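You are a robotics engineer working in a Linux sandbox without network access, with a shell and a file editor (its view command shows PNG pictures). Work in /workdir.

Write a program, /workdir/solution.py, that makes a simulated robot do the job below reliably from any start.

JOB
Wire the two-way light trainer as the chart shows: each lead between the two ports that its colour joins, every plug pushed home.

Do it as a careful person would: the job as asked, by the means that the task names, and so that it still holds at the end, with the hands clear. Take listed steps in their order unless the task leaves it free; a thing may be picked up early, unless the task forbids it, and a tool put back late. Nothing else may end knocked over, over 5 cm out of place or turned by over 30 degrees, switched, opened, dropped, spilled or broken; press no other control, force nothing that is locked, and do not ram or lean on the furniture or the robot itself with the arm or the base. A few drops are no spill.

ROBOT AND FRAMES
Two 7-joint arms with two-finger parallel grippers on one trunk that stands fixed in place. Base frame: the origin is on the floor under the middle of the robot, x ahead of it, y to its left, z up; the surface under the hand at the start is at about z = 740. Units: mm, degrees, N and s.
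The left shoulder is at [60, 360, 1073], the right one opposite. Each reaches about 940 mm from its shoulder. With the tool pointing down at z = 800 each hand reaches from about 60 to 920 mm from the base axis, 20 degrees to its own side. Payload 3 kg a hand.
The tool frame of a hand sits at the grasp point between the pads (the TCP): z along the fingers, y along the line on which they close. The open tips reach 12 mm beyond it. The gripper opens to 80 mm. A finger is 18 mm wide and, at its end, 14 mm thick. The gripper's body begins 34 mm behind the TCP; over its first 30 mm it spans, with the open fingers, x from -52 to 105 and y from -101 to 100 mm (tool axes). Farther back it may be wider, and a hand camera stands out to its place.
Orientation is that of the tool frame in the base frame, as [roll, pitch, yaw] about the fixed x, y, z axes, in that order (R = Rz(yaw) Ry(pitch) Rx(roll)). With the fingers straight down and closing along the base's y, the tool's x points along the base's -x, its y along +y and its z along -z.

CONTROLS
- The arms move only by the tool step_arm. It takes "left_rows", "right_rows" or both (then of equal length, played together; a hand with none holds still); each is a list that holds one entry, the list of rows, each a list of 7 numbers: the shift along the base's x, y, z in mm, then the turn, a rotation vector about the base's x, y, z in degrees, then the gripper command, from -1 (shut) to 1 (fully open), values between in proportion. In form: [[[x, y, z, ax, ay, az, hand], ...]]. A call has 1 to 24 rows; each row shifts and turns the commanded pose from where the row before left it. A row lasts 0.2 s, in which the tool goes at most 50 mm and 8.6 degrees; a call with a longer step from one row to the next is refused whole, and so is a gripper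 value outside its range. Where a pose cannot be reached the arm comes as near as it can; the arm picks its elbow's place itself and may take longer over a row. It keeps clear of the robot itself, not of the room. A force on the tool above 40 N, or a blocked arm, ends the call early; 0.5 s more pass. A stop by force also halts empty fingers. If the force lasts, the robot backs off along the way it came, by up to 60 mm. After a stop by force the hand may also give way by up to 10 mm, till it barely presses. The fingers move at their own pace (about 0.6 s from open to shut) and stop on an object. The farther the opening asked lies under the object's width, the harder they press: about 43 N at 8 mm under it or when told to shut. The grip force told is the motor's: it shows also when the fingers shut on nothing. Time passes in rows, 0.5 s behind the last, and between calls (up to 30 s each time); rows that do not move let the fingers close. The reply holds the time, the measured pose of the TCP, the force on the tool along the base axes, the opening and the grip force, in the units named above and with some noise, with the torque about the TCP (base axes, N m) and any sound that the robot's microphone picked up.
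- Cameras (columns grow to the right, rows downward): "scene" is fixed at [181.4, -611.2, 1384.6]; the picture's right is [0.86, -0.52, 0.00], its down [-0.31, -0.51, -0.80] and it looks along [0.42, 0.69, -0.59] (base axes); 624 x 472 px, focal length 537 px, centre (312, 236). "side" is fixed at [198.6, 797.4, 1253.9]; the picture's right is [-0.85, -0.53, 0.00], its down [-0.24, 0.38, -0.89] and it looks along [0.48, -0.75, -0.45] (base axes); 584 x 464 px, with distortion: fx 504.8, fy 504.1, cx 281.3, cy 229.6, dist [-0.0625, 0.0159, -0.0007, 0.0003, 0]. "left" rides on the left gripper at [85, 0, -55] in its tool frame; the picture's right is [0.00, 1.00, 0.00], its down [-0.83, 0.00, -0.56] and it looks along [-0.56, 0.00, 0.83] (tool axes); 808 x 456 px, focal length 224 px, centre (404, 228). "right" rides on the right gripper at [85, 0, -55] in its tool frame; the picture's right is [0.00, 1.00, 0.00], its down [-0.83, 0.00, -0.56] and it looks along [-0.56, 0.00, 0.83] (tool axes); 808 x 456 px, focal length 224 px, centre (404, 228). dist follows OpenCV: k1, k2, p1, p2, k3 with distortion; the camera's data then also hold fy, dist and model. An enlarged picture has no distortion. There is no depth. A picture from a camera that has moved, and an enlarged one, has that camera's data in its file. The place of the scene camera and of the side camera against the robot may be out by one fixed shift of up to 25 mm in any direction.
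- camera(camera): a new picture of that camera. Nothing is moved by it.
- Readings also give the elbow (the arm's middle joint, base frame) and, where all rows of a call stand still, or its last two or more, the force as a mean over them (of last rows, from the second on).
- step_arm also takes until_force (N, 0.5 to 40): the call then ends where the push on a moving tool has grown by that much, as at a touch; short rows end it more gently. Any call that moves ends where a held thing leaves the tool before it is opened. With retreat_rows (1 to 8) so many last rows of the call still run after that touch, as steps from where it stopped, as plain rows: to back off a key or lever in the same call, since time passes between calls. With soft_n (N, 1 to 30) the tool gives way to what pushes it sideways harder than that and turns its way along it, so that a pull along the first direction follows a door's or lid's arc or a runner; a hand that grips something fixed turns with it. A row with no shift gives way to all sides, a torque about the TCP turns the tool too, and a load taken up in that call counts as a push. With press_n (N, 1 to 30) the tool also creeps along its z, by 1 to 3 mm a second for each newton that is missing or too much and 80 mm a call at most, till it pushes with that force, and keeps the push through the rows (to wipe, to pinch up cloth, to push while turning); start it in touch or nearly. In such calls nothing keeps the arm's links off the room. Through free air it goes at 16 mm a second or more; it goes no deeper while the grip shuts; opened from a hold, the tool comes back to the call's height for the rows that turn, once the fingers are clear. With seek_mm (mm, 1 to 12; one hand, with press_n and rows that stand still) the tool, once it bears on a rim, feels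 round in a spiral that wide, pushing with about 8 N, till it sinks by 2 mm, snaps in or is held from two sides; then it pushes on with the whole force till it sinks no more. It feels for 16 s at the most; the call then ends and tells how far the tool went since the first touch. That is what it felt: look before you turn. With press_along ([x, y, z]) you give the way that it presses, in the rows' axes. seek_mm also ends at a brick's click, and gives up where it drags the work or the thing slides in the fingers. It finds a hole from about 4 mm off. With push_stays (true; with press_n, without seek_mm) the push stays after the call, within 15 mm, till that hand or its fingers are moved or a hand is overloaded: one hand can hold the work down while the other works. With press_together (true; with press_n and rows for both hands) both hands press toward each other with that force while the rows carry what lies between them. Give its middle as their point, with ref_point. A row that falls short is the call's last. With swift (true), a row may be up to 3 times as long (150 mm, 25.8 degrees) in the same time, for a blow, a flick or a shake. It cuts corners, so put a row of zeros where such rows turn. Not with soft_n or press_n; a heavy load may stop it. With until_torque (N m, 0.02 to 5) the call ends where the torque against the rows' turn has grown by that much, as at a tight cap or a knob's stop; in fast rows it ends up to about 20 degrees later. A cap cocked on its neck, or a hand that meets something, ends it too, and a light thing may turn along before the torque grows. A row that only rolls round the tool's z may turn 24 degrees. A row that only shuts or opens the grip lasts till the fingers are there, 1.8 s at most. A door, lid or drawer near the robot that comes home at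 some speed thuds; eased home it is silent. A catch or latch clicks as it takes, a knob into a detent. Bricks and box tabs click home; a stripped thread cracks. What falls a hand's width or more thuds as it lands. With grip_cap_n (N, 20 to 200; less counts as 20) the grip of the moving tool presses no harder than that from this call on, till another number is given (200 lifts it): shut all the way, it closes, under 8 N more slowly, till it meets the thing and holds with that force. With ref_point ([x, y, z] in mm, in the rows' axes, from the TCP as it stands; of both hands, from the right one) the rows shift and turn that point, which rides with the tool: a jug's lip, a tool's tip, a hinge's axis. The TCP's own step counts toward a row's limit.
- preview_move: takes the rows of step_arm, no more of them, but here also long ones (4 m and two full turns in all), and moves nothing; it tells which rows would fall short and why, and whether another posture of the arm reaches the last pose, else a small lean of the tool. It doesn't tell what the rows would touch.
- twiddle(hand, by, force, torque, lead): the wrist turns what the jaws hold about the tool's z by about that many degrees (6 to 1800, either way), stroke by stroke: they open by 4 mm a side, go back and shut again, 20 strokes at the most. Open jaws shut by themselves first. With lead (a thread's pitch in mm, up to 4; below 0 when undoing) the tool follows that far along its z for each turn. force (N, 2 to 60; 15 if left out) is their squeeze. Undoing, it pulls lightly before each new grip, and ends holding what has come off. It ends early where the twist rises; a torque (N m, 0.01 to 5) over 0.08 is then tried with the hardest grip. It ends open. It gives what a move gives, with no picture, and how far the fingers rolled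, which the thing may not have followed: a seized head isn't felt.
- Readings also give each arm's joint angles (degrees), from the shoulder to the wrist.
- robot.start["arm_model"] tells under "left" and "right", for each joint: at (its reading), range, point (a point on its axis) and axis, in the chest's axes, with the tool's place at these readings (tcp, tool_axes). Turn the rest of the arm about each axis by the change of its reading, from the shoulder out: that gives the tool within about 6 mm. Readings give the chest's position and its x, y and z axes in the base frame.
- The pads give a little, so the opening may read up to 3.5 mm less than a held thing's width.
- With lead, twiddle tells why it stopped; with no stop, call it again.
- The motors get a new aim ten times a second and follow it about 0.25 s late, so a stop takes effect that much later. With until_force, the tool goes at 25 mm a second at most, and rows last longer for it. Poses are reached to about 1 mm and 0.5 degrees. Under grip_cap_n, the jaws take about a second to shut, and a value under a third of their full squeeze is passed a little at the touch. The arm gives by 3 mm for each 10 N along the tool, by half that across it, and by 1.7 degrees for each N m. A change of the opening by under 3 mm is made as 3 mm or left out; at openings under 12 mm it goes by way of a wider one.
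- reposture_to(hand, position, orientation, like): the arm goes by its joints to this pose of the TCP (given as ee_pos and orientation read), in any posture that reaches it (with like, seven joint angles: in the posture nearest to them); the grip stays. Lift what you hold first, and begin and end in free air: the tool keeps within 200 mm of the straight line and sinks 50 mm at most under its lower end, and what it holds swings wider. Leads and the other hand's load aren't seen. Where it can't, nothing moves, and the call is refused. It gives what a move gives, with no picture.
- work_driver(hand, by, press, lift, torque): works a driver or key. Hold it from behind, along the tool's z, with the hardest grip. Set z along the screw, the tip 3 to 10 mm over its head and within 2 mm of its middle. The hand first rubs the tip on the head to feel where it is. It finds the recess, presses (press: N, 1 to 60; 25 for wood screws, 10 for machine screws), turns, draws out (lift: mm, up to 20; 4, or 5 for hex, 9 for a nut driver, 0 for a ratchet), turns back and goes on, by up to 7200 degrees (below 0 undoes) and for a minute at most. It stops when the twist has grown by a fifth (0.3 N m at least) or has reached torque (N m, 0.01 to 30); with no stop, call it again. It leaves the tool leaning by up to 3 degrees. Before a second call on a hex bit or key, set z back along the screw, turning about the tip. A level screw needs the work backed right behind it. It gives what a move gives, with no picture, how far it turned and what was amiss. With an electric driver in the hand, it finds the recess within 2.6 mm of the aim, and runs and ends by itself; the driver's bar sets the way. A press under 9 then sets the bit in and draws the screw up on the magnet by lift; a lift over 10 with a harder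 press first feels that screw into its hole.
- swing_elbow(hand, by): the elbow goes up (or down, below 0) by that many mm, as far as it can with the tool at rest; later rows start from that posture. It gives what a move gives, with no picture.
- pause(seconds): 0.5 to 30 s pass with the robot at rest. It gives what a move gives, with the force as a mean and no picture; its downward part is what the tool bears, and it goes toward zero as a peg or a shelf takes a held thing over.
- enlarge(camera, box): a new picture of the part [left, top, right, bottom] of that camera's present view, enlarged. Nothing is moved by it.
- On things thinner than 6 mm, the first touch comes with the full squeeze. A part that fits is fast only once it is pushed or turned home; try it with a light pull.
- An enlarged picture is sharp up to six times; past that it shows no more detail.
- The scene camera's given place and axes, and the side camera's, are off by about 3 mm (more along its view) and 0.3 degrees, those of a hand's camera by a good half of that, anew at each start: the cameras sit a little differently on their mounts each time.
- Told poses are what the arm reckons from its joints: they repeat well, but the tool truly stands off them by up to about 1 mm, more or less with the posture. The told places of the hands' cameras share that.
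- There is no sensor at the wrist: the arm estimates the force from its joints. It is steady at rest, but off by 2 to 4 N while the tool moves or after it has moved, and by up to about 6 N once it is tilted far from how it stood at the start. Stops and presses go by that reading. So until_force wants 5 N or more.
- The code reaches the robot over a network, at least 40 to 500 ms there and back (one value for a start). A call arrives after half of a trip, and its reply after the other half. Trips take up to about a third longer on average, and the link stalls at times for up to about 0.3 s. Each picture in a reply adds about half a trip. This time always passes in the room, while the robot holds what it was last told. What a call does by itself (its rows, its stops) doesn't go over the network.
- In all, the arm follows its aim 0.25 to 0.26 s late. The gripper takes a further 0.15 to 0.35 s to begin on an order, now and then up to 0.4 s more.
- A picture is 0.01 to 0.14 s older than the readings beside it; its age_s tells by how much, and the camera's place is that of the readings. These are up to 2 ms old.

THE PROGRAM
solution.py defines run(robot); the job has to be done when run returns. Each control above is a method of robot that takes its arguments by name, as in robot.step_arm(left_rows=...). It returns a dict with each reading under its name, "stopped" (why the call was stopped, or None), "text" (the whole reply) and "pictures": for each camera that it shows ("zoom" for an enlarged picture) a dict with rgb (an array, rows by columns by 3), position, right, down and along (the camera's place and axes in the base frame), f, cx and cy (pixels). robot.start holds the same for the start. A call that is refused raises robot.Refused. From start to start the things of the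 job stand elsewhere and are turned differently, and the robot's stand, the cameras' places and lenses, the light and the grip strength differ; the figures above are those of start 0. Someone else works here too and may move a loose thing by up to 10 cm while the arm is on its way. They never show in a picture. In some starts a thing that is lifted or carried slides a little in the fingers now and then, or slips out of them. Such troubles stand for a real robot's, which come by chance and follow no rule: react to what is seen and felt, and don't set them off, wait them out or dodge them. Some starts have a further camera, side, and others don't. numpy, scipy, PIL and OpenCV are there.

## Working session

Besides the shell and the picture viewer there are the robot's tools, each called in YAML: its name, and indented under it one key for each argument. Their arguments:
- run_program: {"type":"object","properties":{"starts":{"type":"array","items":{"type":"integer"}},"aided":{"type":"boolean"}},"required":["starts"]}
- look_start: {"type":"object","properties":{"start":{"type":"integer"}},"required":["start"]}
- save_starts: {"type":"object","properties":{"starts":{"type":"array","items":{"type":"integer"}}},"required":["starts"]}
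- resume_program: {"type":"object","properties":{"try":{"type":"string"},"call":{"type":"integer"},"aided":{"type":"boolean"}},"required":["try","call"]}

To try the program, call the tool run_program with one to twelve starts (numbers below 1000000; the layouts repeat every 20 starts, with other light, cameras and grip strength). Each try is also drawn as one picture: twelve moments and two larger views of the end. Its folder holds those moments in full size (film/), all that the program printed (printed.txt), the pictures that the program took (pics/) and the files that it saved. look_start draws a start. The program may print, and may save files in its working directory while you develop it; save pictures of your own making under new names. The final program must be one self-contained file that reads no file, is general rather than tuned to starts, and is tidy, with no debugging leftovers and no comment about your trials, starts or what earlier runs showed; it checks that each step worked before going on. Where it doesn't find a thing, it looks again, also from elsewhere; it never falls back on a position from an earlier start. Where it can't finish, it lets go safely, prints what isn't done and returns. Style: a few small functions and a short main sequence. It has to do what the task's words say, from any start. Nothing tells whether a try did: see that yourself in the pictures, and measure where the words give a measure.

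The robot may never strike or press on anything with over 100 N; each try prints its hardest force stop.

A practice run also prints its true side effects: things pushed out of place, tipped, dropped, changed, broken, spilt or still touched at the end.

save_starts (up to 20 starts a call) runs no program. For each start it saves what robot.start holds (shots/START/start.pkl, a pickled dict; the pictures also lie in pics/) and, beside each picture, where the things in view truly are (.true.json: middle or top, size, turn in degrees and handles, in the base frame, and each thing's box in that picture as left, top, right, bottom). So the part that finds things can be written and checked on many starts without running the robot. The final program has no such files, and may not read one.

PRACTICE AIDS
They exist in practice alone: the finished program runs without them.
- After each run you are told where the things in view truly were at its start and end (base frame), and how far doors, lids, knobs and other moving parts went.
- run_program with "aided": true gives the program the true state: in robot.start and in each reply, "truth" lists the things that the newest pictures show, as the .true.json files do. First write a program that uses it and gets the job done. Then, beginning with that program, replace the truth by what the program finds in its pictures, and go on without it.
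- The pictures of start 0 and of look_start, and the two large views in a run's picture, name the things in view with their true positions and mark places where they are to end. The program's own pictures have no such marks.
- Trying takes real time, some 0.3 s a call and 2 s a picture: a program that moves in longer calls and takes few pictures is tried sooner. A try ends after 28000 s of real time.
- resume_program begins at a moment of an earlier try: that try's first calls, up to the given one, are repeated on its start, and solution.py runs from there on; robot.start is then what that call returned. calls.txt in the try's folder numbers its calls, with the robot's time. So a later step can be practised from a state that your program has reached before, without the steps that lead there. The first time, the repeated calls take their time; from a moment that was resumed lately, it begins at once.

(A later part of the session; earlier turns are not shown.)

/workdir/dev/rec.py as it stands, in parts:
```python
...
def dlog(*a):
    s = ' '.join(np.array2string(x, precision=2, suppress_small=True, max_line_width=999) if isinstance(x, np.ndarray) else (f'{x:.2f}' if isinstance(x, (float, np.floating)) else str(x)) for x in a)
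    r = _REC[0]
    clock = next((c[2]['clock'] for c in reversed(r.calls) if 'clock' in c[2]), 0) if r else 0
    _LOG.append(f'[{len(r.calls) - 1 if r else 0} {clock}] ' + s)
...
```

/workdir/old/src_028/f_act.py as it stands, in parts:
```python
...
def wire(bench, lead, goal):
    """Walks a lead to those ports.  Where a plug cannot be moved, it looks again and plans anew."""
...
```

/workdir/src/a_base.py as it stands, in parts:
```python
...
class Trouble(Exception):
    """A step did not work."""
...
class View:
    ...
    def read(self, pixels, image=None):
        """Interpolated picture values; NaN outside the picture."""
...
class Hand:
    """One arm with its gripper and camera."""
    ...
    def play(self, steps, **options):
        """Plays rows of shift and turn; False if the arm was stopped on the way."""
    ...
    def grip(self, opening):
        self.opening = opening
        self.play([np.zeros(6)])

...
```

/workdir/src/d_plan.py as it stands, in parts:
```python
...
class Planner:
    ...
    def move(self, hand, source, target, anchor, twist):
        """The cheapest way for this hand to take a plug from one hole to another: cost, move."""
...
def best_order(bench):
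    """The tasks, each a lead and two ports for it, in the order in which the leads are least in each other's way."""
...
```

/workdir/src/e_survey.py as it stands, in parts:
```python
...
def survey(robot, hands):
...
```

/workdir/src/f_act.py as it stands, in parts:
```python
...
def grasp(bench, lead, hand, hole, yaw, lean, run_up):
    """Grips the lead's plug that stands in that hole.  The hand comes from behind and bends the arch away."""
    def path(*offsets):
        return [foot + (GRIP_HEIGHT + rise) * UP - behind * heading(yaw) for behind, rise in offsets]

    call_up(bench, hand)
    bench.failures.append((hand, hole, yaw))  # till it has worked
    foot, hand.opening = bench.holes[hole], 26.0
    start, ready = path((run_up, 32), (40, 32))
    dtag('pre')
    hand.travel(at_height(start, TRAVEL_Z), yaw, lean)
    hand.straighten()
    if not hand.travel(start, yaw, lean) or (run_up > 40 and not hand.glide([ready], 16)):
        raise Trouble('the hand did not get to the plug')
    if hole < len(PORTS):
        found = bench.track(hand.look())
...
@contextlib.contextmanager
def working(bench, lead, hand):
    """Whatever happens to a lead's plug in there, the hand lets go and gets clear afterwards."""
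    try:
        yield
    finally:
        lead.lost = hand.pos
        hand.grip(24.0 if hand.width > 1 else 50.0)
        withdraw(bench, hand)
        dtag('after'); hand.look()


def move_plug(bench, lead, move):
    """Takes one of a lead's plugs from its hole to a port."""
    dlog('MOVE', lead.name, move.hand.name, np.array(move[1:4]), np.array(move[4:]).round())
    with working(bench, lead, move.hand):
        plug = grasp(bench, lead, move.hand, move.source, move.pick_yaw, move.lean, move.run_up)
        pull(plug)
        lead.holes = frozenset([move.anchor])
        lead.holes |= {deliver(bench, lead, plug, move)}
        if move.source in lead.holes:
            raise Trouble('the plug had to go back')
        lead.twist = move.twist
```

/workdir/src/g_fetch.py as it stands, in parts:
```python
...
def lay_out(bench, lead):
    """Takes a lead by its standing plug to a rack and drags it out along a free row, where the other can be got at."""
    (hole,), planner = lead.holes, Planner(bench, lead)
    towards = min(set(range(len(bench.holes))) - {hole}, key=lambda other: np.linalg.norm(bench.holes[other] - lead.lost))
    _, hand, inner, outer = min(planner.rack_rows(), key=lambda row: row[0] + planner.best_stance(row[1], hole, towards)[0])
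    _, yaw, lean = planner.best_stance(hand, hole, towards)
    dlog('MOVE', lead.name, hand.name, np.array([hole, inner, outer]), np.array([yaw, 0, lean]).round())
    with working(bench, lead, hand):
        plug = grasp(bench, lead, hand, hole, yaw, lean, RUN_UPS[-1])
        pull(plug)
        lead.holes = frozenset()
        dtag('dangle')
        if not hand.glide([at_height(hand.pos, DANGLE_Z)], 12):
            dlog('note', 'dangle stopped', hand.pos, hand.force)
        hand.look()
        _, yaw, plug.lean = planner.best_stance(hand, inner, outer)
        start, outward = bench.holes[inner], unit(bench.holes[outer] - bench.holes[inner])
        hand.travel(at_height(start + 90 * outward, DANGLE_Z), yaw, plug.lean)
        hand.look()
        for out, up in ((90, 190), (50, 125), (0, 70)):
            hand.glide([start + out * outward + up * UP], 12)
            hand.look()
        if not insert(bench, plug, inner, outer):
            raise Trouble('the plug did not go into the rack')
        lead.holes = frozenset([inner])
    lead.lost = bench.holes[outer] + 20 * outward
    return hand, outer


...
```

```bash
cd /workdir && cat src/d_plan.py src/e_survey.py
```

```text
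# ---------------------------------------------------------------- planning a lead's walk

LEANS = np.array([4.0, 11.0, 18.0, 24.0, -4.0, -11.0])
LEAN_COSTS = np.array([0.0, 0.3, 1.0, 3.0, 0.3, 0.9])
LOWEST_LEAN = -40.0  # at a rack's outer hole, where the camera hangs beside the rack
NOSE = np.array([115.0, 0.0, -62.0])  # the camera's outer end, over which an arch can hook
HULL = np.array([(-52, y, -34) for y in (-50, 50)] + [(x, y, -34) for x in (-35, 35) for y in (-101, 101)]
                + [(108, y, z) for y in (-28, 28) for z in (-34, -75)], float)
RUN_UPS = np.array([40.0, 60.0, 80.0])  # from how far behind the hand comes to a plug, pushing its arch ahead
RUN_UP_RISKS = np.array([5.0, 2.0, 0.8])
MAX_SPAN = 202.0  # the farthest that a lead's plugs may stand apart
NO_WAY = 200.0    # the cost of a lead that cannot be brought to its ports
BLANK = tint(np.ones(3), np.ones(3))
SUPPLY = {port for port, name in enumerate(PORT_NAMES) if name.startswith('SUPPLY')}

Move = namedtuple('Move', 'hand source target anchor pick_yaw place_yaw lean swing twist run_up')


class Lead:
    """The two ports that a lead is to join, and the holes that its plugs are in."""

    def __init__(self, ports, holes, colour):
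        self.ports, self.holes, self.colour = frozenset(ports), frozenset(holes), colour
        self.name = ' - '.join(PORT_NAMES[port] for port in ports)
        self.twist = 0.0
        self.lost = None  # about where its last plug left a hole or the fingers

    def shows(self, hand, view, foot):
        """Whether the hand's view has the lead's colour where a plug would stand."""
        colour = tint(plug_colour(view, foot), hand.white)
        return np.linalg.norm(colour - self.colour) < min(0.85, np.linalg.norm(colour - BLANK))


class Bench:
    """What is known of the work.  Its holes are the trainer's ports, then those of the racks."""

    def __init__(self, hands, trainer, face, racks, chart, leads):
        self.hands, self.trainer, self.face = hands, trainer, face
        self.racks, self.chart, self.leads = racks, chart, leads
        self.failures = []  # hand, hole and yaw of each stance that did not work

    @property
    def holes(self):
        return np.concatenate([placed(PORTS, self.trainer)] + [placed(RACK_HOLES, rack) for rack in self.racks])

    def track(self, view):
        """Takes the trainer's pose from the view, even if it has been moved; False if it is not seen."""
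        score, pose = follow_trainer(view, self.face, self.trainer, 15)
        if score < 0.25:
            far_score, far_pose = follow_trainer(view, self.face, self.trainer, 120)
            if far_score > max(1.3 * score, 0.18):
                score, pose = far_score, far_pose
        if score > 0.14:
            self.trainer = pose
        return score > 0.14


def strain(value, easy, limit):
    """A cost that is 0 up to `easy`, 1 at `limit`, and steep beyond it."""
    part = np.maximum((value - easy) / (limit - easy), 0)
    return part ** 2 + 100 * np.maximum(part - 1, 0)


def ramp(value, none, full):
    return np.clip((value - none) / (full - none), 0, 1)


def arch(ends):
    """Points along a lead that stands between two holes."""
    part = np.linspace(0.08, 0.92, 9)[:, None]
    rise = 0.88 * np.sqrt(max(112 ** 2 - ((ends[1] - ends[0]) ** 2).sum() / 4, 0))
    return ends[0] + part * (ends[1] - ends[0]) + (47 + 2 * rise * np.sqrt(part * (1 - part))) * UP


def route(start, goal, anchor, swing, count):
    """Places of a plug's foot on its way round the other plug, as high as the lead allows."""
    first, last = (np.linalg.norm((end - anchor)[:2]) for end in (start, goal))
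    middle = np.interp(abs(swing), [40, 110], [min(first, last), 62])
    time = np.linspace(0, 1, count)
    turned = np.interp(time, [0.1, 0.9], [0, 1])
    radius = np.interp(time, [0, 0.35, 0.65, 1], [first, middle, middle, last])
    points = anchor + radius[:, None] * heading(bearing(start - anchor) + swing * turned)
    slack = np.sqrt(np.maximum(170 ** 2 - radius ** 2, 0))
    least = np.interp(time, [0, 0.2, 1], [start[2], goal[2], goal[2]]) + PIN + 14
    points[:, 2] = np.maximum(anchor[2] + np.minimum(slack, 95), least)
    return points, turned


class Planner:
    """Weighs the ways to move one lead among the others, which stand where they are or as `layout` has them."""

    def __init__(self, bench, lead, layout=None):
        self.bench, self.hands, self.holes = bench, bench.hands, bench.holes
        layout = dict(zip(bench.leads, layout or [other.holes for other in bench.leads]))
        self.start = layout.pop(lead)
        others = [sorted(holes) for holes in layout.values()]
        self.taken = set().union(*others)
        self.free = set(range(len(PORTS))) - self.taken
        self.plugs = self.holes[sorted(self.taken)]
        self.arches = np.array([arch(self.holes[pair]) for pair in others if len(pair) == 2])
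        self.chart_axes = Rot.from_euler('ZYX', bench.chart[3:], degrees=True).as_matrix()
        self.stances, self.lanes = {}, {}

    def gaps_to_arches(self, points):
        """How far each point of each arch lies from the points: sideways, and above them."""
        offset = self.arches - points[..., None, None, :]
        return np.hypot(offset[..., 0], offset[..., 1]), offset[..., 2]

    def pose_cost(self, hand, points, yaws, leans):
        """What the arm's reach, the chart's nearness and arches at the camera cost."""
        axes = tool_axes(yaws, leans)
        hull = (points[..., None, :] + HULL @ axes - self.bench.chart[:3]) @ self.chart_axes
        chart_gap = np.maximum(-hull[..., 0], np.abs(hull[..., 1]) - CHART_HALF_WIDTH).min(axis=-1)
        gap, above = self.gaps_to_arches(points + NOSE @ axes)
        hooking = (ramp(gap, 65, 25) * ramp(above, -10, 20)).max(axis=-1).sum(axis=-1)
        return strain(hand.stretch(points, axes[..., 2, :]), 672, MAX_STRETCH) + strain(chart_gap, 25, 5) + 4 * hooking

    def stance(self, hand, hole):
        """The hand's possible yaws at a hole, and their costs for each lean."""
        if (hand, hole) not in self.stances:
            foot = self.holes[hole]
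            yaws = hand.yaw_for(foot, WRIST_ANGLES)
            back, grasp = -heading(yaws), foot + GRIP_HEIGHT * UP
            cost = np.max([self.pose_cost(hand, grasp + part * RUN_UPS[0] * (back + 0.75 * UP), yaws, LEANS[:, None])
                           for part in (0, 0.5, 1)], axis=0)
            behind, aside = back @ (self.plugs - foot).T, np.abs(heading(yaws + 90) @ (self.plugs - foot).T)
            finger_gap = np.hypot(np.maximum(np.abs(behind) - 10, 0), np.maximum(aside - 26, 0)) - 6
            under = (behind > -58) & (behind < 114) & (aside < np.where(behind > 41, 34, 107))
            head_room = 18 + foot[2] - self.plugs[:, 2] + behind * np.tan(np.radians(LEANS))[:, None, None]
            cost += (1.5 * strain(finger_gap, 12, 2) + strain(np.where(under, head_room, 99), 10, -2)).sum(axis=-1)
            sight_gap = self.gaps_to_arches(grasp + np.array([25, 45, 65])[:, None, None] * back)[0].min(axis=(0, -1))
            cost += 3 * ramp(self.gaps_to_arches(foot)[0].min(axis=-1), 30, 15).sum()
            cost += 1.5 * ramp(sight_gap, 35, 5).sum(axis=-1) + 0.3 * strain(np.abs(WRIST_ANGLES + 45), 125, 151)
            for failed_hand, failed_hole, yaw in self.bench.failures:
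                cost += 4 * ramp(np.abs(yaws - yaw), 50, 0) * ((failed_hand, failed_hole) == (hand, hole))
            self.stances[hand, hole] = yaws, cost
        return self.stances[hand, hole]

    def stance_towards(self, hand, hole, anchor):
        """The same where the lead runs to `anchor`, and the lead's direction as each yaw counts it."""
        yaws, cost = self.stance(hand, hole)
        askew = wrap(bearing(self.holes[anchor] - self.holes[hole]) - yaws)
        return yaws, cost + 2.5 * strain(np.abs(askew), 15, 98), yaws + askew

    def run_ups(self, hand, hole, anchor):
        """For each lean and yaw, the cost and length of the best run-up.  A tall arch wants a long one."""
        yaws, line = self.stance(hand, hole)[0], (self.holes[anchor] - self.holes[hole])[:2]
        if (hand, hole) not in self.lanes:
            starts = self.holes[hole] + (GRIP_HEIGHT + 30) * UP - RUN_UPS[:, None, None] * heading(yaws)
            crossing = ramp(self.gaps_to_arches(starts)[0].min(axis=-1), 35, 5).sum(axis=-1)
            costs = self.pose_cost(hand, starts[:, None], yaws, LEANS[:, None]) + crossing[:, None]
            self.lanes[hand, hole] = np.maximum.accumulate(costs) - costs[0]
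        unruly = 1 if anchor < len(PORTS) else ramp(np.abs(wrap(bearing(line) - yaws)), 20, 50)
        costs = self.lanes[hand, hole] + RUN_UPS[:, None, None] / 400
        costs = costs + RUN_UP_RISKS[:, None, None] * unruly * ramp(np.linalg.norm(line), 185, 135)
        return costs.min(axis=0), RUN_UPS[costs.argmin(axis=0)]

    def best_stance(self, hand, hole, anchor):
        """The cost, yaw and lean of the hand's best stance at a hole."""
        yaws, cost, _ = self.stance_towards(hand, hole, anchor)
        lean, yaw = np.unravel_index((cost + LEAN_COSTS[:, None]).argmin(), cost.shape)
        return cost[lean, yaw] + LEAN_COSTS[lean], yaws[yaw], LEANS[lean]

    def rack_rows(self):
        """The free rows of the racks: what it costs to stand a lead in each, its hand, its inner and its outer hole."""
        for (side, hand), row in itertools.product(enumerate(self.hands), range(len(RACK_HOLES) // 2)):
            first = len(PORTS) + side * len(RACK_HOLES) + 2 * row
            inner, outer = first + side, first + 1 - side
            if not {inner, outer} & self.taken:
                pointing = tool_axes(bearing(self.holes[inner] - self.holes[outer]), LOWEST_LEAN)[2]
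                cost = strain(hand.stretch(self.holes[outer] + 40 * UP, pointing), 690, 760) + 2 * (row == 0)
                cost += self.best_stance(hand, inner, outer)[0] + self.best_stance(hand, outer, inner)[0]
                yield cost, hand, inner, outer

    def route_cost(self, points):
        """What it costs to carry a plug along these points past the other leads."""
        tips = points - PIN * UP
        gap, above = self.gaps_to_arches(tips)
        crossing = ramp(gap.min(axis=-1), 35, 5) * (0.7 + 3 * ramp(above[..., 0], 10, 30))
        offset = self.plugs - tips[:, None]
        grazing = ramp(offset[..., 2], -62, -50) * strain(np.hypot(offset[..., 0], offset[..., 1]), 28, 14)
        return crossing.max(axis=0).sum() + grazing.max()

    def move(self, hand, source, target, anchor, twist):
        """The cheapest way for this hand to take a plug from one hole to another: cost, move."""
        pick_yaws, pick_cost, pick_arch = self.stance_towards(hand, source, anchor)
        place_yaws, place_cost, place_arch = self.stance_towards(hand, target, anchor)
        swings, turns = np.round(place_arch - pick_arch[:, None], 3), place_yaws - pick_yaws[:, None]
        twists = (twist + 2 * swings - turns) * (anchor < len(PORTS))  # a plug spins freely in a rack
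        lane_cost, run_ups = self.run_ups(hand, source, anchor)
        ends = ((pick_cost + lane_cost)[:, :, None] + place_cost[:, None, :] + LEAN_COSTS[:, None, None]
                + 4 * strain(np.abs(twists), 60, 330) + np.abs(swings) / 400)
        best = (np.inf, None)
        for swing in np.unique(swings[ends.min(axis=0) < 40]):
            costs = np.where(swings == swing, ends, np.inf)
            lean, pick, place = np.unravel_index(np.argsort(costs, axis=None)[:10], costs.shape)
            points, turned = route(*self.holes[[source, target, anchor]], swing, 25)
            yaws = pick_yaws[pick, None] + turns[pick, place, None] * turned[2:-2:2]
            way = self.pose_cost(hand, points[2:-2:2] + GRIP_HEIGHT * UP, yaws, LEANS[lean, None]).max(axis=1)
            costs = costs[lean, pick, place] + way + self.route_cost(points)
            k = costs.argmin()
            if costs[k] < best[0]:
                best = costs[k], Move(hand, source, target, anchor, pick_yaws[pick[k]], place_yaws[place[k]],
                                      LEANS[lean[k]], swing, twists[pick[k], place[k]], run_ups[lean[k], pick[k]])
        return best

    def walk(self, goal, twist):
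        """The cheapest way to bring the lead to those ports, through free ports if need be: cost, moves."""
        done, ticket = set(), itertools.count()
        queue = [(0.0, next(ticket), 0.0, self.start, twist, [])]
        while queue and goal <= self.free:
            _, _, spent, state, twist, moves = heapq.heappop(queue)
            if state == goal:
                return spent, moves
            if state in done:
                continue
            done.add(state)
            for (source, anchor), target in itertools.product(itertools.permutations(state), self.free - state):
                span = np.linalg.norm((self.holes[target] - self.holes[anchor])[:2])
                after = frozenset((anchor, target))
                if not 60 < span < MAX_SPAN or after <= SUPPLY or after in done:
                    continue
                cost, move = min((self.move(hand, source, target, anchor, twist) for hand in self.hands),
                                 key=lambda option: option[0])
                if cost < 40:
                    cost += spent + 4 + 5 * strain(span, 155, MAX_SPAN)
                    heapq.heappush(queue, (cost + 4 * len(goal - after), next(ticket), cost, after,
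                                           move.twist, moves + [move]))
        return NO_WAY, []


def bridged(lead, other):
    """The ports of a lead that lie under the other one's arch."""
    line = arch(at_height(PORTS[sorted(other.ports)], 0))[:, :2]
    return [port for port in lead.ports if np.linalg.norm(line - PORTS[port], axis=1).min() < 15]


def reorderings(order):
    for task, place in itertools.product(order, range(len(order))):
        rest = [other for other in order if other is not task]
        yield rest[:place] + [task] + rest[place:]


def interleavings(order):
    """Where two leads bridge each other's ports: orders in which one waits, half done, till the other is in."""
    yield order
    for (first, second), spare in itertools.product(itertools.permutations(order, 2), range(len(PORTS))):
        ports = bridged(first[0], second[0]) if bridged(second[0], first[0]) else []
        for port in ports:
            if 60 < np.linalg.norm(PORTS[spare] - PORTS[port]) < 175 and not {port, spare} <= SUPPLY:
                rest = [task for task in order if task not in (first, second)]
                place = min(order.index(first), order.index(second))
                yield rest[:place] + [(first[0], frozenset((port, spare))), second, first] + rest[place:]


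def best_order(bench):
    """The tasks, each a lead and two ports for it, in the order in which the leads are least in each other's way."""
    @functools.lru_cache(None)
    def walk(lead, goal, layout, twist):
        return Planner(bench, lead, layout).walk(goal, twist)

    def total(order):
        layout, twists, spent = {lead: lead.holes for lead in bench.leads}, {}, 0
        for lead, goal in order:
            cost, moves = walk(lead, goal, tuple(layout.values()), twists.get(lead, 0.0))
            layout[lead], twists[lead], spent = goal, moves[-1].twist if moves else 0.0, spent + cost
        return spent

    order = sorted(((lead, lead.ports) for lead in bench.leads), key=lambda task: -total([task]))
    while True:
        better = min(reorderings(order), key=total)
        if total(better) > total(order) - 0.3:
            dlog('order', total(order), total(min(interleavings(order), key=total)))
            return min(interleavings(order), key=total)
        order = better


# ---------------------------------------------------------------- the survey

def park(hand):
    spot = np.array([430.0, hand.side * 430.0, 1060.0])
    if np.linalg.norm(hand.pos - spot) > 20:
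        hand.travel(spot, 0.0)


def call_up(bench, hand):
    """Gets the other hand out of this one's way."""
    for other in bench.hands:
        if other is not hand:
            park(other)


def glimpse_trainer(robot, hands):
    """The trainer's rough pose, from where the hands are or from higher up."""
    def views():
        for hand in hands:
            yield View(robot.start['pictures'][hand.name])
        for x, hand in itertools.product((480.0, 620.0), hands):
            hand.travel(np.array([x, hand.side * 120.0, 1080.0]), 0.0, 10.0)
            yield hand.look()
            park(hand)

    for view in views():
        pose = search_trainer(view, TABLE_Z + PANEL_HEIGHT)
        if pose is not None:
            return pose
    raise Trouble('the trainer was not found')


def measure_trainer(hand, pose):
    """Looks at the trainer from several sides, which gives how the camera sits, its pose and the print on its face."""
    target = pose[:3] + [-20, 45 * hand.side, 0]
    sightings = []
    for turn, lean in ((0, -18), (50, 15), (110, -5), (165, 18)):
        dtag('cal')
        view = hand.look_from(target, -hand.side * turn, lean, 250, 330)
        rough = search_trainer(view, pose[2])
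        if rough is not None:
            sightings.append((view, *sight_ports(view, rough)))
            hand.white = panel_white(view, rough)
    sightings = [sighting for sighting in sightings if len(sighting[1]) >= 6]
    if len(sightings) < 3:
        raise Trouble('the trainer was not seen clearly')
    hand.mount, pose, error = calibrate(sightings, pose)
    dlog('cal', hand.name, hand.mount, pose, error, [len(s[1]) for s in sightings])
    if error > 0.8:
        raise Trouble('the views of the trainer do not agree')
    return pose, [face_print(View(view.picture, hand.mount), pose) for view, _, _ in sightings]


def survey_rack(hand, trainer):
    """The pose of the rack on this hand's side, and the tint of each of its leads."""
    near = trainer[:3] + [40, 300 * hand.side, RACK_HEIGHT - PANEL_HEIGHT]
    for distance in (320, 420, 320, 360):
        dtag('rack')
        view = hand.look_from(near, -hand.side * 90, 20, distance, 300)
        rack = find_rack(view, near)
        if rack is not None and (np.abs(rack[:2] - near[:2]) < (90, 45)).all():
            colours = [plug_colour(view, foot) for foot in placed(RACK_HOLES, rack)]
            if np.isfinite(colours).all():
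                return rack, tint(np.reshape(colours, (-1, 2, 3)).mean(axis=1), hand.white)
        near = near if rack is None else rack[:3]
    raise Trouble('the %s rack was not found' % hand.name)


def read_chart(hand, trainer):
    """The chart's pose, the pairs of ports that it joins, and each pair's tint."""
    pose = None
    for aside, yaw, lean in ((0, 0, -27), (-110, 0, -20), (110, -20, -24), (0, 20, -24), (0, 0, -33)):
        dtag('chart')
        guess = trainer[:3] + [310, aside, 50] if pose is None else pose[:3]
        pose, tints = find_chart(hand.look_from(guess, yaw, lean, 400, 480 if pose is None else 360), guess)
        pairs = None if tints is None else pair_up(tints)
        if pairs:
            return pose, pairs, np.array([tints[list(pair)].mean(axis=0) for pair in pairs])
    raise Trouble('the chart could not be read')


def survey(robot, hands):
    trainer = glimpse_trainer(robot, hands)
    prints, racks, tints = [], [], []
    park(hands[1])
    for hand in hands:
        pose, seen = measure_trainer(hand, trainer)
        trainer, prints = (pose if hand is hands[0] else (trainer + pose) / 2), prints + seen
        if hand is hands[0]:
            chart, pairs, inks = read_chart(hand, trainer)
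        rack, rack_tints = survey_rack(hand, trainer)
        racks.append(rack)
        tints.extend(rack_tints)
        park(hand)
    apart = np.linalg.norm(inks[:, None] - np.array(tints), axis=-1)
    leads = [Lead(pairs[pair], (len(PORTS) + 2 * row, len(PORTS) + 2 * row + 1), tints[row])
             for pair, row in zip(*linear_sum_assignment(apart ** 2))]
    dlog('leads', np.array([(min(lead.holes) - 16) // 2 for lead in leads]), pairs, apart[linear_sum_assignment(apart ** 2)])
    return Bench(hands, trainer, np.median(prints, axis=0), racks, chart, leads)


def look_again(bench):
    """Finds the trainer and the racks anew."""
    for side, hand in enumerate(bench.hands):
        call_up(bench, hand)
        dtag('again')
        bench.track(hand.look_from(bench.trainer[:3], 0, 5, 330, 420))
        bench.racks[side] = survey_rack(hand, bench.trainer)[0]
```

```bash
cd /workdir && cat src/c_plug.py dev/rec.py dev/e14.py dev/fake.py dev/build.sh
```

```text
# ---------------------------------------------------------------- a plug's pose from its outline

PIN = 18.0          # the pin's length; a plug's foot is where the pin leaves its barrel
PLUG_HEIGHT = 40.0  # from its foot to where the cable leaves it
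GRIP_HEIGHT = 29.0  # the grasp point above the foot
PIVOT = np.array([0.0, 0.0, 6.0])  # about where a plug swings between the pads, in the hand's frame


def contour(start, end, count):
    """Points of a plug's outline and their neighbours, as (height above foot, radius, angle)."""
    steps = (np.arange(count)[:, None] + 0.5) / count
    points = np.stack([np.add(start, np.subtract(end, start) * (steps + k * 0.01)) for k in (0, 1)])
    return np.concatenate([points, points * [1, 1, -1]], axis=1)


FOOT_LINE = np.concatenate([contour((0, 6, 0), (0, 6, 86), 9), contour((0, 6, 86), (4, 6, 86), 3),
                            contour((6, 5.5, 86), (13, 5.5, 86), 5)], axis=1)
SIDE_LINE = contour((13, 5.5, 86), (28, 5.5, 86), 8)
PORT_LINE = contour((0, PORT_RADIUS, 0), (0, PORT_RADIUS, 110), 11)
TIP_LINE = np.concatenate([contour((-18, 0.6, 0), (-18, 0.6, 32), 1), contour((-18, 0.6, 32), (-16, 2, 32), 2),
                           contour((-16, 2, 32), (-16, 2, 88), 3), contour((-16, 2, 88), (-14, 2, 88), 2)], axis=1)
PIN_LINE = contour((-15, 2, 88), (-11, 2, 88), 4)
PAST_LINE = contour((-23, 2, 88), (-19.5, 2, 88), 4)
STILL = (0, 1)


def edge_map(view, blur):
    """Per pixel, the tensor of the colour contrast across any direction."""
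    grey = view.rgb.mean(axis=2)
    smooth = cv2.GaussianBlur(2.2 * view.rgb - 1.2 * grey[..., None], (0, 0), blur)
    level = cv2.GaussianBlur(grey, (0, 0), 6 * blur)[..., None] + 25
    down, right = (g * blur / level for g in np.gradient(smooth, axis=(0, 1)))
    return np.dstack([(right * right).mean(axis=2), (right * down).mean(axis=2), (down * down).mean(axis=2)])


def still_edges(views, blur):
    """The edges that all the views have in common."""
    maps = np.array([edge_map(view, blur) for view in views])
    weakest = (maps[..., 0] + maps[..., 2]).argmin(axis=0)
    return np.take_along_axis(maps, weakest[None, ..., None], axis=0)[0]


def trace(view, line, foot, axis):
    """Pixels and normals of an outline for plugs with the given feet and axes."""
    foot, axis = np.broadcast_arrays(foot, axis)
    across = unit(np.cross(axis, view.origin - foot))
    frame = np.stack([axis, np.cross(across, axis), across], axis=-2)
    height, radius, angle = line.reshape(-1, 3).T
    local = np.c_[height, radius * np.cos(np.radians(angle)), radius * np.sin(np.radians(angle))]
    pixels, beside = np.split(view.project(foot[..., None, :] + local @ frame), 2, axis=-2)
    return pixels, unit(beside - pixels)[..., ::-1] * [1, -1]


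def edge_strength(view, edges, line, foot, axis, half=0.08):
    """For each point of an outline, how well it lies on an edge: 0 to 1, and a half at the contrast `half`."""
    pixels, normals = trace(view, line, foot, axis)
    xx, xy, yy = np.moveaxis(np.nan_to_num(view.read(pixels, edges)), -1, 0)
    nx, ny = np.moveaxis(normals, -1, 0)
    contrast = np.sqrt(np.maximum(xx * nx * nx + 2 * xy * nx * ny + yy * ny * ny, 0))
    return contrast / (contrast + half)


def edge_score(view, edges, line, foot, axis):
    return edge_strength(view, edges, line, foot, axis).mean(axis=-1)


def find_standing_plug(view, foot):
    """The foot of the plug that stands near that place, and how clearly it shows."""
    edges = edge_map(view, 1.8)
    q = np.zeros(4)
    for ranges in (((7, 0.4), (7, 0.4), STILL, STILL), ((0.8, 0.2), (0.8, 0.2), (0.09, 0.015), (0.09, 0.015))):
        trials = q + lattice(*ranges)
        feet, axes = foot + at_height(trials[:, :2], 0), unit(at_height(trials[:, 2:], 1))
        score = edge_score(view, edges, FOOT_LINE, feet, axes) + 0.3 * edge_score(view, edges, SIDE_LINE, feet, axes)
        best = score.argmax()
        q = trials[best]
    return feet[best], score[best] / 1.3


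def seat_gap(view, port):
    """How far the foot of the plug in that port stands above it; None if the view does not show that."""
    edges = edge_map(view, 1.0)
    places = port + at_height(lattice((1.6, 0.2), (1.6, 0.2)), 0)
    gaps = np.arange(-0.4, 9, 0.2)
    rim = edge_score(view, edges, PORT_LINE, places, UP)
    foot = edge_score(view, edges, FOOT_LINE, places + gaps[:, None, None] * UP, UP)
    gap, place = np.unravel_index((foot + rim).argmax(), foot.shape)
    dlog('gap', gaps[gap], foot[gap, place], rim[place], places[place] - port)
    return gaps[gap] if min(foot[gap, place], rim[place]) > 0.45 else None


def swung(swing):
    """In a hand's frame: the axis of a plug whose tip is swung towards the camera, and its side that faces it."""
    cos, sin = np.cos(np.radians(swing)), np.sin(np.radians(swing))
    return np.stack([-sin, 0 * sin, -cos], axis=-1), np.stack([cos, 0 * sin, -sin], axis=-1)


class HeldPlugFit:
    """Fits a plug's pose between the fingers, in the hand's frame, given where it was last known to be.

    The views are of the same part of the hand's picture, so the plug stands still in them.
    A pose is the nearest point of the foot's rim, which the picture pins best (across the view,
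    along it and along the closing line), the swing and a small lean towards one finger.
    """

    def __init__(self, views, foot, swing):
        self.view = views[-1]
        self.coarse, self.fine = still_edges(views, 2.2), still_edges(views, 1.2)
        self.each = [edge_map(view, 1.2) for view in views]
        axis, front = swung(swing)
        self.arm = (PIVOT - foot) @ axis
        self.pivot, self.rim = foot + self.arm * axis, foot + 6 * front
        sight = unit(self.rim - self.view.origin)
        self.shifts = np.array([unit(np.cross([0, 1, 0], sight)), sight, [0, 1, 0]])
        self.best = np.array([0, 0, 0, swing, 0.0])
        self.quality = self.fit_barrel()
        self.fit_pin()
        self.fit_distance()
        self.foot, axis = self.pose(self.best)
        self.tip, self.swing = self.foot - PIN * axis, self.best[3]

    def pose(self, q):
        axis, front = swung(q[..., 3])
        return self.rim + q[..., :3] @ self.shifts - 6 * front, unit(axis + np.radians(q[..., 4:]) * [0, 1, 0])

    def oddness(self, foot, axis):
        """How unlikely a pose is: a plug swings between the pads easily, but seldom slides."""
        slide = ((self.pivot - foot) * axis).sum(axis=-1) - self.arm
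        aside = np.cross(self.pivot - foot, axis)[..., 1]
        return np.log1p(slide ** 2) + 1.5 * np.log1p((aside / 2.5) ** 2)

    def improve(self, score, *ranges):
        return self.choose(score, self.best + lattice(*ranges))

    def choose(self, score, trials):
        scores = score(*self.pose(trials))
        self.best = trials[scores.argmax()]
        return scores.max()

    def outline(self, edges, doubt=0.0):
        return lambda foot, axis: edge_score(self.view, edges, FOOT_LINE, foot, axis) - doubt * self.oddness(foot, axis)

    def fit_barrel(self):
        trials = lattice((16, 0.4), (21, 3), (1.6, 0.4), (16, 8), STILL)
        reach = self.rim + trials[:, :3] @ self.shifts - self.pivot
        length = np.maximum(np.hypot(reach[:, 0], reach[:, 2]), 6)
        trials[:, 3] += np.degrees(np.arctan2(reach[:, 0], reach[:, 2]) - np.arcsin(6 / length))
        self.choose(self.outline(self.coarse, 0.008), trials[(abs(length - self.arm) < 14) & (abs(trials[:, 3] - 10) < 56)])
        self.improve(self.outline(self.coarse, 0.008), (0.6, 0.2), (4, 1), (0.4, 0.2), (9, 3), (2, 2))
        return self.improve(self.outline(self.fine), (0.2, 0.05), (2, 0.5), (0.2, 0.05), (2, 2), STILL)

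    def fit_pin(self):
        def score(foot, axis):
            tip, side, past = (np.array([edge_strength(self.view, edges, line, foot, axis, 0.03) for edges in self.each])
                               for line in (TIP_LINE, PIN_LINE, PAST_LINE))
            common = np.sqrt(tip.mean(axis=0) * tip.min(axis=0)).mean(axis=-1)
            ends = side.mean(axis=0).mean(axis=-1) - past.min(axis=0).mean(axis=-1)
            return common + 0.4 * ends + 0.5 * self.outline(self.coarse, 0.04)(foot, axis)

        self.improve(score, STILL, STILL, STILL, (20, 0.5), (3, 0.75))
        self.improve(self.outline(self.fine), (0.3, 0.05), (1, 0.5), (0.3, 0.05), STILL, STILL)
        self.improve(score, STILL, STILL, STILL, (2, 0.25), (1, 0.25))

    def fit_distance(self):
        """The barrel's width tells its distance only roughly, so the likelier pose along the line of sight is taken."""
        steps = np.arange(-8, 8.01, 0.1)
        trials = self.best + steps[:, None] * np.r_[unit(self.shifts @ (self.pose(self.best)[0] - self.view.origin)), 0, 0]
        self.choose(lambda foot, axis: -self.oddness(foot, axis) - (steps / 3.5) ** 2, trials)


# ---------------------------------------------------------------- a plug in any pose

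BODY_LINE = np.concatenate([contour((2, 3, 90), (30, 3, 90), 6), contour((33, 0.5, 90), (45, 0.5, 90), 2)], axis=1)
BESIDE_LINE = np.concatenate([contour((0, 8.5, 90), (32, 8.5, 90), 5), contour((35, 6, 90), (47, 5, 90), 2),
                              contour((-3, 2, 90), (-9, 2, 90), 2)], axis=1)
WHOLE_LINE = np.concatenate([contour((0, 6, 90), (31, 5.6, 90), 8), contour((-16, 2, 90), (-3, 2, 90), 3)], axis=1)
MIDDLE = 16.0                              # the barrel's middle above the foot
WOOD_GLOW = np.array([0.11, 0.15, -0.16])  # a standing plug's tint less that of a lying one


def likeness(view, white, colour):
    """Per pixel, from 0 to 1, how much it looks like a lying plug of that tint."""
    seen = tint(cv2.GaussianBlur(view.rgb, (0, 0), 1), white)
    apart = [(seen - (colour - WOOD_GLOW) * [part, part, 1]) / [0.22, 0.19, 0.35] for part in (0.85, 1.1, 1.35)]
    return np.exp(-0.5 * np.square(apart).sum(axis=-1).min(axis=0)).astype(np.float32)


class PlugSearch:
    """Finds a plug of some tint, however it lies, in views from several sides."""

    def __init__(self, views, white, colour):
        self.views = views
        self.likes = [likeness(view, white, colour) for view in views]
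        self.edges = [edge_map(view, 1.2) for view in views]

    def score(self, middle, axis):
        foot, scores = middle - MIDDLE * axis, []
        for view, like, edges in zip(self.views, self.likes, self.edges):
            body, beside = (np.nan_to_num(view.read(trace(view, line, foot, axis)[0], like)).mean(axis=-1)
                            for line in (BODY_LINE, BESIDE_LINE))
            scores.append(body * (0.6 + edge_score(view, edges, WHOLE_LINE, foot, axis)) - 0.8 * beside)
        return np.mean(scores, axis=0)

    def best(self, middles, axes):
        middles, axes = (part.reshape(-1, 3) for part in np.broadcast_arrays(middles, unit(axes)))
        scores = self.score(middles, axes)
        return scores.max(), middles[scores.argmax()], axes[scores.argmax()]

    def refine(self, middle, axis):
        for step in (2.0, 1.0, 0.5):
            _, middle, axis = self.best(middle + lattice(*[(2 * step, step)] * 3), axis)
            score, middle, axis = self.best(middle, axis + lattice(*[(0.12 * step, 0.06 * step)] * 3))
        return score, middle, axis

    def find(self, near, reach, allowed):
        """The best allowed pose within `reach` of a point: its score, the barrel's middle, and its axis."""
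        grid = np.mgrid[-reach:reach:3, -reach:reach:3, 4:70:3].transpose(1, 2, 3, 0) + at_height(near, TABLE_Z)
        barrels = [ndimage.minimum_filter(like - ndimage.grey_opening(like, 35), 7) for like in self.likes]
        solid = sum(np.sqrt(np.nan_to_num(view.sample(grid, image))) for view, image in zip(self.views, barrels))
        solid = ndimage.gaussian_filter(solid, 1) * allowed(grid)
        peaks = np.argsort(-solid * (solid == ndimage.maximum_filter(solid, 7)), axis=None)[:10]
        axes = lattice(*[(1, 0.25)] * 3)
        axes = unit(axes[(np.abs(axes).max(axis=1) == 1) & (axes[:, 2] > -0.6)])
        fits = []
        for peak in grid.reshape(-1, 3)[peaks]:
            _, middle, axis = self.best(peak + np.arange(-12, 13, 4)[:, None, None] * axes, axes)
            fits += [self.refine(middle, axis), self.refine(middle, -axis)]
        return max(((score * allowed(middle), middle, axis) for score, middle, axis in fits), key=lambda fit: fit[0])


# ---- development recorder
import pickle as _pickle, time as _time
class _Rec:
    def __init__(self, robot):
        self._r = robot; self.Refused = robot.Refused; self.start = robot.start; self.calls = []; self.tag = ''
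        self.calls.append(('start', {}, self._slim(robot.start), ''))
    def _slim(self, r):
        r = dict(r); r['pictures'] = {c: {k: v for k, v in p.items() if k != 'rgb'} for c, p in r.get('pictures', {}).items()}
        return r
    def __getattr__(self, name):
        f = getattr(self._r, name)
        def call(**k):
            r = f(**k); self.calls.append((name, k, self._slim(r), self.tag))
            if name == 'step_arm':
                odd = [l for l in r['text'].splitlines() if l.split(':')[0] not in r and 'snap' not in l]
                if odd or (r['stopped'] and 'until_force' not in k): dlog('!!', self.tag, r['stopped'], odd)
            return r
        return call
_LOG = []
_REC = [None]
def dlog(*a):
    s = ' '.join(np.array2string(x, precision=2, suppress_small=True, max_line_width=999) if isinstance(x, np.ndarray) else (f'{x:.2f}' if isinstance(x, (float, np.floating)) else str(x)) for x in a)
    r = _REC[0]
    clock = next((c[2]['clock'] for c in reversed(r.calls) if 'clock' in c[2]), 0) if r else 0
    _LOG.append(f'[{len(r.calls) - 1 if r else 0} {clock}] ' + s)
def dtag(t):
    if _REC[0]: _REC[0].tag = t
_run = run
def run(robot):
    r = _REC[0] = _Rec(robot); _LOG.clear()
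    try:
        _run(r)
    except Exception:
        import traceback; dlog(traceback.format_exc()); print(traceback.format_exc().splitlines()[-1])
    finally:
        _pickle.dump(r.calls, open('calls.pkl', 'wb')); open('log.txt', 'w').write('\n'.join(_LOG) + '\n')

# ---- dev: deliberate drops, with search views
class _Dropped(Exception): pass
def run(robot):
    import pickle
    global carry
    hands = [Hand(robot, 'left'), Hand(robot, 'right')]
    bench = survey(robot, hands)
    rng = np.random.default_rng(int(abs(bench.trainer[0]) * 1000))
    real, data = carry, []
    def dropping(plug, poses):
        if rng.random() > 0.3:
            return real(plug, poses)
        k = int(np.clip(rng.uniform(-0.1, 1.1), 0, 1) * (len(poses) - 1)) + 1
        real(plug, poses[:k]); dlog('note', 'DROP', k, len(poses), plug.hand.pos)
        raise _Dropped(plug.hand, plug.hand.pos, plug.hand.yaw)
    carry = dropping
    for lead, goal in best_order(bench):
        try:
            wire(bench, lead, goal)
        except _Dropped as d:
            hand, spot, yaw = d.args
            anchor, = lead.holes
            target = at_height((spot + bench.holes[anchor]) / 2, 780)
            first = len(robot.calls)
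            dtag('search')
            for wrist, lean in ((70, -15), (10, -15), (-50, -15), (-110, -10), (-170, 0), (-45, 20)):
                view = hand.look_from(target, hand.yaw_for(target, wrist), lean, 300, 300)
            data.append(dict(calls=(first, len(robot.calls)), hand=hand.name, spot=spot, yaw=yaw, lead=bench.leads.index(lead),
                             mount={h.name: h.mount for h in hands}, white={h.name: h.white for h in hands}, camera={h.name: h.camera for h in hands},
                             T=bench.trainer, racks=bench.racks, chart=bench.chart, face=bench.face,
                             leads=[(sorted(l.ports), sorted(l.holes), l.colour) for l in bench.leads]))
            pickle.dump(data, open('drops.pkl', 'wb'))
            if len(data) == 5: break
        except Snagged:
            dlog('note', 'snagged'); break
    print(len(data), 'drops')
# smoke test: names only
import sys,ast,builtins
t=ast.parse(open('/workdir/solution.py').read()); D=set(dir(builtins))
for n in ast.walk(t):
    if isinstance(n,(ast.FunctionDef,ast.ClassDef)): D.add(n.name)
    elif isinstance(n,ast.Name) and isinstance(n.ctx,ast.Store): D.add(n.id)
    elif isinstance(n,ast.arg): D.add(n.arg)
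    elif isinstance(n,ast.alias): D.add((n.asname or n.name).split('.')[0])
    elif isinstance(n,ast.ExceptHandler) and n.name: D.add(n.name)
print('undefined',{n.id for n in ast.walk(t) if isinstance(n,ast.Name) and n.id not in D})
A={n.attr for n in ast.walk(t) if isinstance(n,ast.Attribute) and isinstance(n.ctx,ast.Store)}|D
print('attrs',{n.attr for n in ast.walk(t) if isinstance(n,ast.Attribute) and isinstance(n.value,ast.Name) and n.value.id in('plug','hand','bench','lead','self','view','fit') and n.attr not in A})
U={n.id for n in ast.walk(t) if isinstance(n,ast.Name) and isinstance(n.ctx,ast.Load)}|{n.attr for n in ast.walk(t) if isinstance(n,ast.Attribute) and isinstance(n.ctx,ast.Load)}
print('unused',{n.name for n in ast.walk(t) if isinstance(n,(ast.FunctionDef,ast.ClassDef)) and n.name not in U and n.name[0]!='_'}|{x.id for n in t.body if isinstance(n,ast.Assign) for x in n.targets if isinstance(x,ast.Name) and x.id not in U})
#!/bin/sh
cd /workdir; cat src/*.py "$@" dev/rec.py > solution.py; python3 -m py_compile solution.py && echo built
```

```bash
cd /workdir && python3 - <<'E'
import re
p='src/f_act.py'; s=open(p).read()
s=s.replace("    bench.failures.append((hand, hole, yaw))  # till it has worked\n","")
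s=s.replace('''def working(bench, lead, hand):
    """Whatever happens to a lead's plug in there, the hand lets go and gets clear afterwards."""
    try:
        yield
    finally:''','''def working(bench, lead, hand, hole=None, yaw=0.0):
    """Whatever happens to a lead's plug in there, the hand lets go and gets clear.  A failed stance is noted."""
    try:
        yield
    except Trouble:
        bench.failures.append((hand, hole, yaw))
        raise
    finally:''')
s=s.replace("with working(bench, lead, move.hand):","with working(bench, lead, move.hand, move.source, move.pick_yaw):")
open(p,'w').write(s)
p='src/g_fetch.py'; s=open(p).read()
s=s.replace('''    with working(bench, lead, hand):
        plug = grasp(''','''    with working(bench, lead, hand, hole, yaw):
        plug = grasp(''')
open(p,'w').write(s)
E
cat > dev/e15.py <<'E'

# ---- dev: deliberate drops, with recovery
_DROPS, _CHANCE = 2, 0.45
class _Enough(Exception): pass
def run(robot):
    global carry, fetch
    hands = [Hand(robot, 'left'), Hand(robot, 'right')]
    bench = survey(robot, hands)
    rng = np.random.default_rng(int(abs(bench.trainer[0]) * 1000))
    real, real_fetch, count = carry, fetch, [0]
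    def dropping(plug, poses):
        if count[0] >= _DROPS or rng.random() > _CHANCE:
            return real(plug, poses)
        k = int(np.clip(rng.uniform(-0.1, 1.1), 0, 1) * (len(poses) - 1)) + 1
        real(plug, poses[:k]); dlog('note', 'DROP', k, len(poses), plug.hand.pos); count[0] += 1
        plug.hand.grip(40.0); plug.hand.play([np.zeros(6)] * 2); plug.hand.grip(0)
        raise Trouble('dropped on purpose')
    def fetching(bench, lead):
        need = len(lead.holes) < 2
        real_fetch(bench, lead)
        if need: dlog('note', 'FETCHED', count[0]); print('fetched', count[0])
        if count[0] >= _DROPS: raise _Enough()
    carry, fetch = dropping, fetching
    try:
        for lead, goal in best_order(bench):
            wire(bench, lead, goal)
            if lead.holes != goal: print('gave up'); break
    except (_Enough, Snagged) as e:
        print(type(e).__name__, count[0])
E
dev/build.sh dev/e15.py; python3 dev/fake.py; cat dev/show.py dev/summ.py dev/snap.py
```

```text
built
undefined set()
attrs {'fun'}
unused set()
# show.py cols width run:tag@index|index ...  (nearest picture to that call)
import sys; sys.path.insert(0,'/workdir/dev')
from off import *; from mont import mont
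if os.path.exists('/workdir/tmp/a.jpg'): os.remove('/workdir/tmp/a.jpg')
ims=[]; cache={}
for a in sys.argv[3:]:
    if ':' in a: run,a=a.split(':')
    P=cache.setdefault(run,None) or pics(run); cache[run]=P
    t,i=a.split('@') if '@' in a else (None,a)
    p=min([p for p in P if t in(None,p[2])] or P,key=lambda p:abs(p[0]-int(i)))
    im=p[3]['rgb'][:,:,::-1].copy(); cv2.putText(im,f'{run[4:]} {p[0]} {p[2]}',(4,22),0,.8,(0,255,255),2); ims.append(im)
mont(ims,int(sys.argv[1]),int(sys.argv[2]),out='/workdir/tmp/a.jpg',gamma=.7)
# compact per-move summary of runs; only odd moves unless -a
import sys,re; sys.path.insert(0,'/workdir/dev')
from off import *
SH='SL SN SE LN LE LL U1 U2 UC FI FO MI MO D1 D2 DC'.split()+['r']*16
def short(n): return {'SUPPLY L':'brn','SUPPLY N':'blu','SUPPLY E':'grn','LAMP L':'pur','UPSTAIRS L1':'blk','UPSTAIRS L2':'yel','FUSE OUT':'red','METER OUT':'ora'}.get(n.split(' - ')[0],n)
ALL='-a' in sys.argv
for run in [os.path.basename(d) for a in sys.argv[1:] if a!='-a' for d in sorted(glob.glob(f'/workdir/runs/{a}*' if len(a)==3 else f'/workdir/runs/{a}'),key=lambda d:int(d.split('start')[1]))]:
    rows=[]; C=calls(run); tail=[]; looks=0
    for l in open(f'/workdir/runs/{run}/log.txt'):
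        m=re.match(r'\[(\d+) ([\d.]+)\] (\S+) ?(.*)',l)
        if not m: continue
        i,t,k,r=m.groups(); n=[float(x) for x in re.findall(r'-?\d+\.?\d*',r)]; add=''; odd=True
        if k=='MOVE':
            q=re.match(r'(.*) (left|right) \[(.*?)\] \[(.*?)\]',r); h=[int(x) for x in q[3].split()]
            rows.append([f"{i} {short(q[1])} {q[2][0]} {SH[h[0]]}>{SH[h[1]]} {[int(float(x)) for x in q[4].split()][:6]}".replace(', ',','),False,0]); continue
        elif k=='stand' and (np.hypot(*n[:2])>4 or n[3]<.45 or r.strip().endswith('False')): add=f' stand{n[:2]}q{n[3]}{r.split()[-1][0]}'
        elif k=='grip' and not 10<n[0]<12: add=f' grip{n[0]}'
        elif k=='fit':
            bad=r[0]=='F' or abs(n[0])>6 or np.linalg.norm(n[1:4])>4
            add=f' f({n[0]:.0f}°,{np.linalg.norm(n[1:4]):.0f}mm,q{n[4]:.2f}'+('' if r[0]=='T' else '!')+')' if bad or ALL else ''; odd=r[0]=='F' or abs(n[0])>10
        elif k=='port' and (r[0]=='F' or np.hypot(*n[:2])>2): add=' noport' if r[0]=='F' else f' port{np.hypot(*n[:2]):.0f}'; odd=False
        elif k=='follow' and n[-1]<.25: add=f' follow{n[-1]}'
        elif k=='enter' and n[0]<=1: add=f' MISS{n[0]:.1f}'
        elif k=='push':
            w=r.split(); g=w[1]; sn=w[-1]=='True'; ok=(g!='none' and float(g)<.9) or (g=='none' and sn)
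            add=f' p{n[0]:.0f}/{g[:3] if g!="none" else "-"}'+('s' if sn else '')+('' if ok else 'x'); odd=False; rows[-1][2]+=not ok
        elif k=='note' and r.startswith('caught'): add=f' caught@{i}[{n[0]:.0f},{n[1]:.0f},{n[2]:.0f}]'
        elif k=='note' and r.startswith('upright'): add=f' UPRIGHT{n[0]:.0f}'
        elif k=='straight': add=' str'; odd=False
        elif k=='audit':
            tail.append(f'audit@{i} {r} views {looks}'); looks=0
        elif k=='looked': looks+=1
        elif k=='!!' and 'the force on the tool changed by as much' in r: continue
        elif k in('!!','note'): add=f' <{i} {r[:70]}>'
        elif k=='Traceback': add=' EXC'
        if add:
            if not rows: rows.append(['survey',False,0])
            rows[-1][0]+=add; rows[-1][1]|=odd
    print('==',run,len(rows),'moves, wiggled',sum(r[2]>0 for r in rows),f't={t}',*[f'[{i} {c[3]} {c[2]["heard"]}]' for i,c in enumerate(C) if c[2].get('heard') not in(None,'snap') and not(c[3]=='pull' and c[2]['heard']=='pop')])
    for r in rows:
        if ALL or r[1] or r[2]>1: print(' ',r[0])
    for r in tail: print(' ',r)
# snap.py run idx -> tmp/snap.py with restore(robot) giving the bench as it was at that call
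import sys,base64,zlib; sys.path.insert(0,'/workdir/dev')
from miss import *
import risk
def snapshot(run,idx):
    P=pics(run); M=mounts(run); L=open(f'/workdir/runs/{run}/log.txt').read(); C=calls(run)
    cal=[p for p in P if p[2]=='cal']; V=lambda p:View(p[3],M[p[1]][0])
    white={p[1]:panel_white(V(p),M[p[1]][1]) for p in cal}
    def fine(v,T):
        e=edge_map(v,1.0); return max((T+[0,0,0,d] for d in np.arange(-.006,.0061,.001)),key=lambda q:edge_score(v,e,PORT_LINE,placed(PORTS,q),UP).sum())
    poses={n:fine(V([p for p in cal if p[1]==n][0]),M[n][1]) for n in M}
    face=np.median([face_print(V(p),poses[p[1]]) for p in cal],axis=0)
    T=(poses['left']+poses['right'])/2
    for m in re.finditer(r'\[(\d+) [\d.]+\] follow \[(.*?)\] (\S+)',L):
        if int(m[1])<=idx and float(m[3])>.14: T[:2]=np.array(m[2].split(),float)[:2]
    racks=[np.array(m.split(),float) for m in re.findall(r'\] rack \[(.*?)\]',L)][:2]; racks=[np.r_[r[:2],762,r[2]] for r in racks]; cols=[]
    for p,r in zip([p for p in P if p[2]=='rack'],racks):
        cols+=list(tint(np.reshape([plug_colour(V(p),f) for f in placed(RACK_HOLES,r)],(-1,2,3)).mean(1),white[p[1]]))
    chart=np.array(re.findall(r'\] chart \S+ \[(.*?)\]',L)[-1].split(),float)
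    W=[(10,11),(2,4),(6,13),(0,9),(1,3),(12,15),(5,8),(7,14)]; holes=[{16+2*i,17+2*i} for i in range(8)]; tw=[0.]*8
    ms=[m for m in risk.moves([run]) if m['i']<idx]; done=[int(x) for x in re.findall(r'\[(\d+) [\d.]+\] push',L)]
    for m,n in zip(ms,ms[1:]+[{'i':idx}]):
        k=[i for i,h in enumerate(holes) if m['h'][2] in h][0]
        if m['grip'] and m['grip'][0]>8:
            holes[k]={m['h'][2]}|({m['h'][1]} if any(m['i']<d<=n['i'] for d in done) else set()); tw[k]=m['v'][4]
    return dict(mount={n:M[n][0] for n in M},white=white,camera={n:hand_of(run,n).camera for n in M},face=face.astype(np.float32),T=T,racks=racks,chart=chart,W=W,holes=holes,cols=cols,tw=tw)
RESTORE='''
def restore(robot, S=None):
    import pickle, base64, zlib
    S = S or pickle.loads(zlib.decompress(base64.b64decode(SNAP)))
    robot.start = dict(robot.start); robot.start.setdefault('arm_model', S.get('arm_model'))
    if 'left' not in robot.start['pictures'] or 'rgb' not in robot.start['pictures']['left'] or 'right' not in robot.start['pictures']:
        robot.start['pictures'] = {n: robot.camera(camera=n)['pictures'][n] for n in ('left', 'right')}
    hands = [Hand(robot, n) for n in ('left', 'right')]
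    for h in hands:
        h.mount, h.white, h.camera = S['mount'][h.name], S['white'][h.name], S['camera'][h.name]
        h.eye = h.own(View(robot.start['pictures'][h.name])); h.opening = 0.0 if h.width < 14 else h.width
    leads = [Lead(p, h, c) for p, h, c in zip(S['W'], S['holes'], S['cols'])]
    for l, t in zip(leads, S['tw']): l.twist = t
    return Bench(hands, S['T'], S['face'], S['racks'], S['chart'], leads)
'''
if __name__=='__main__':
    S=snapshot(sys.argv[1],int(sys.argv[2])); print(S['T'],S['holes'])
    open('/workdir/tmp/snap.py','w').write('\nSNAP = %r\n'%base64.b64encode(zlib.compress(pickle.dumps(S)))+RESTORE)
```

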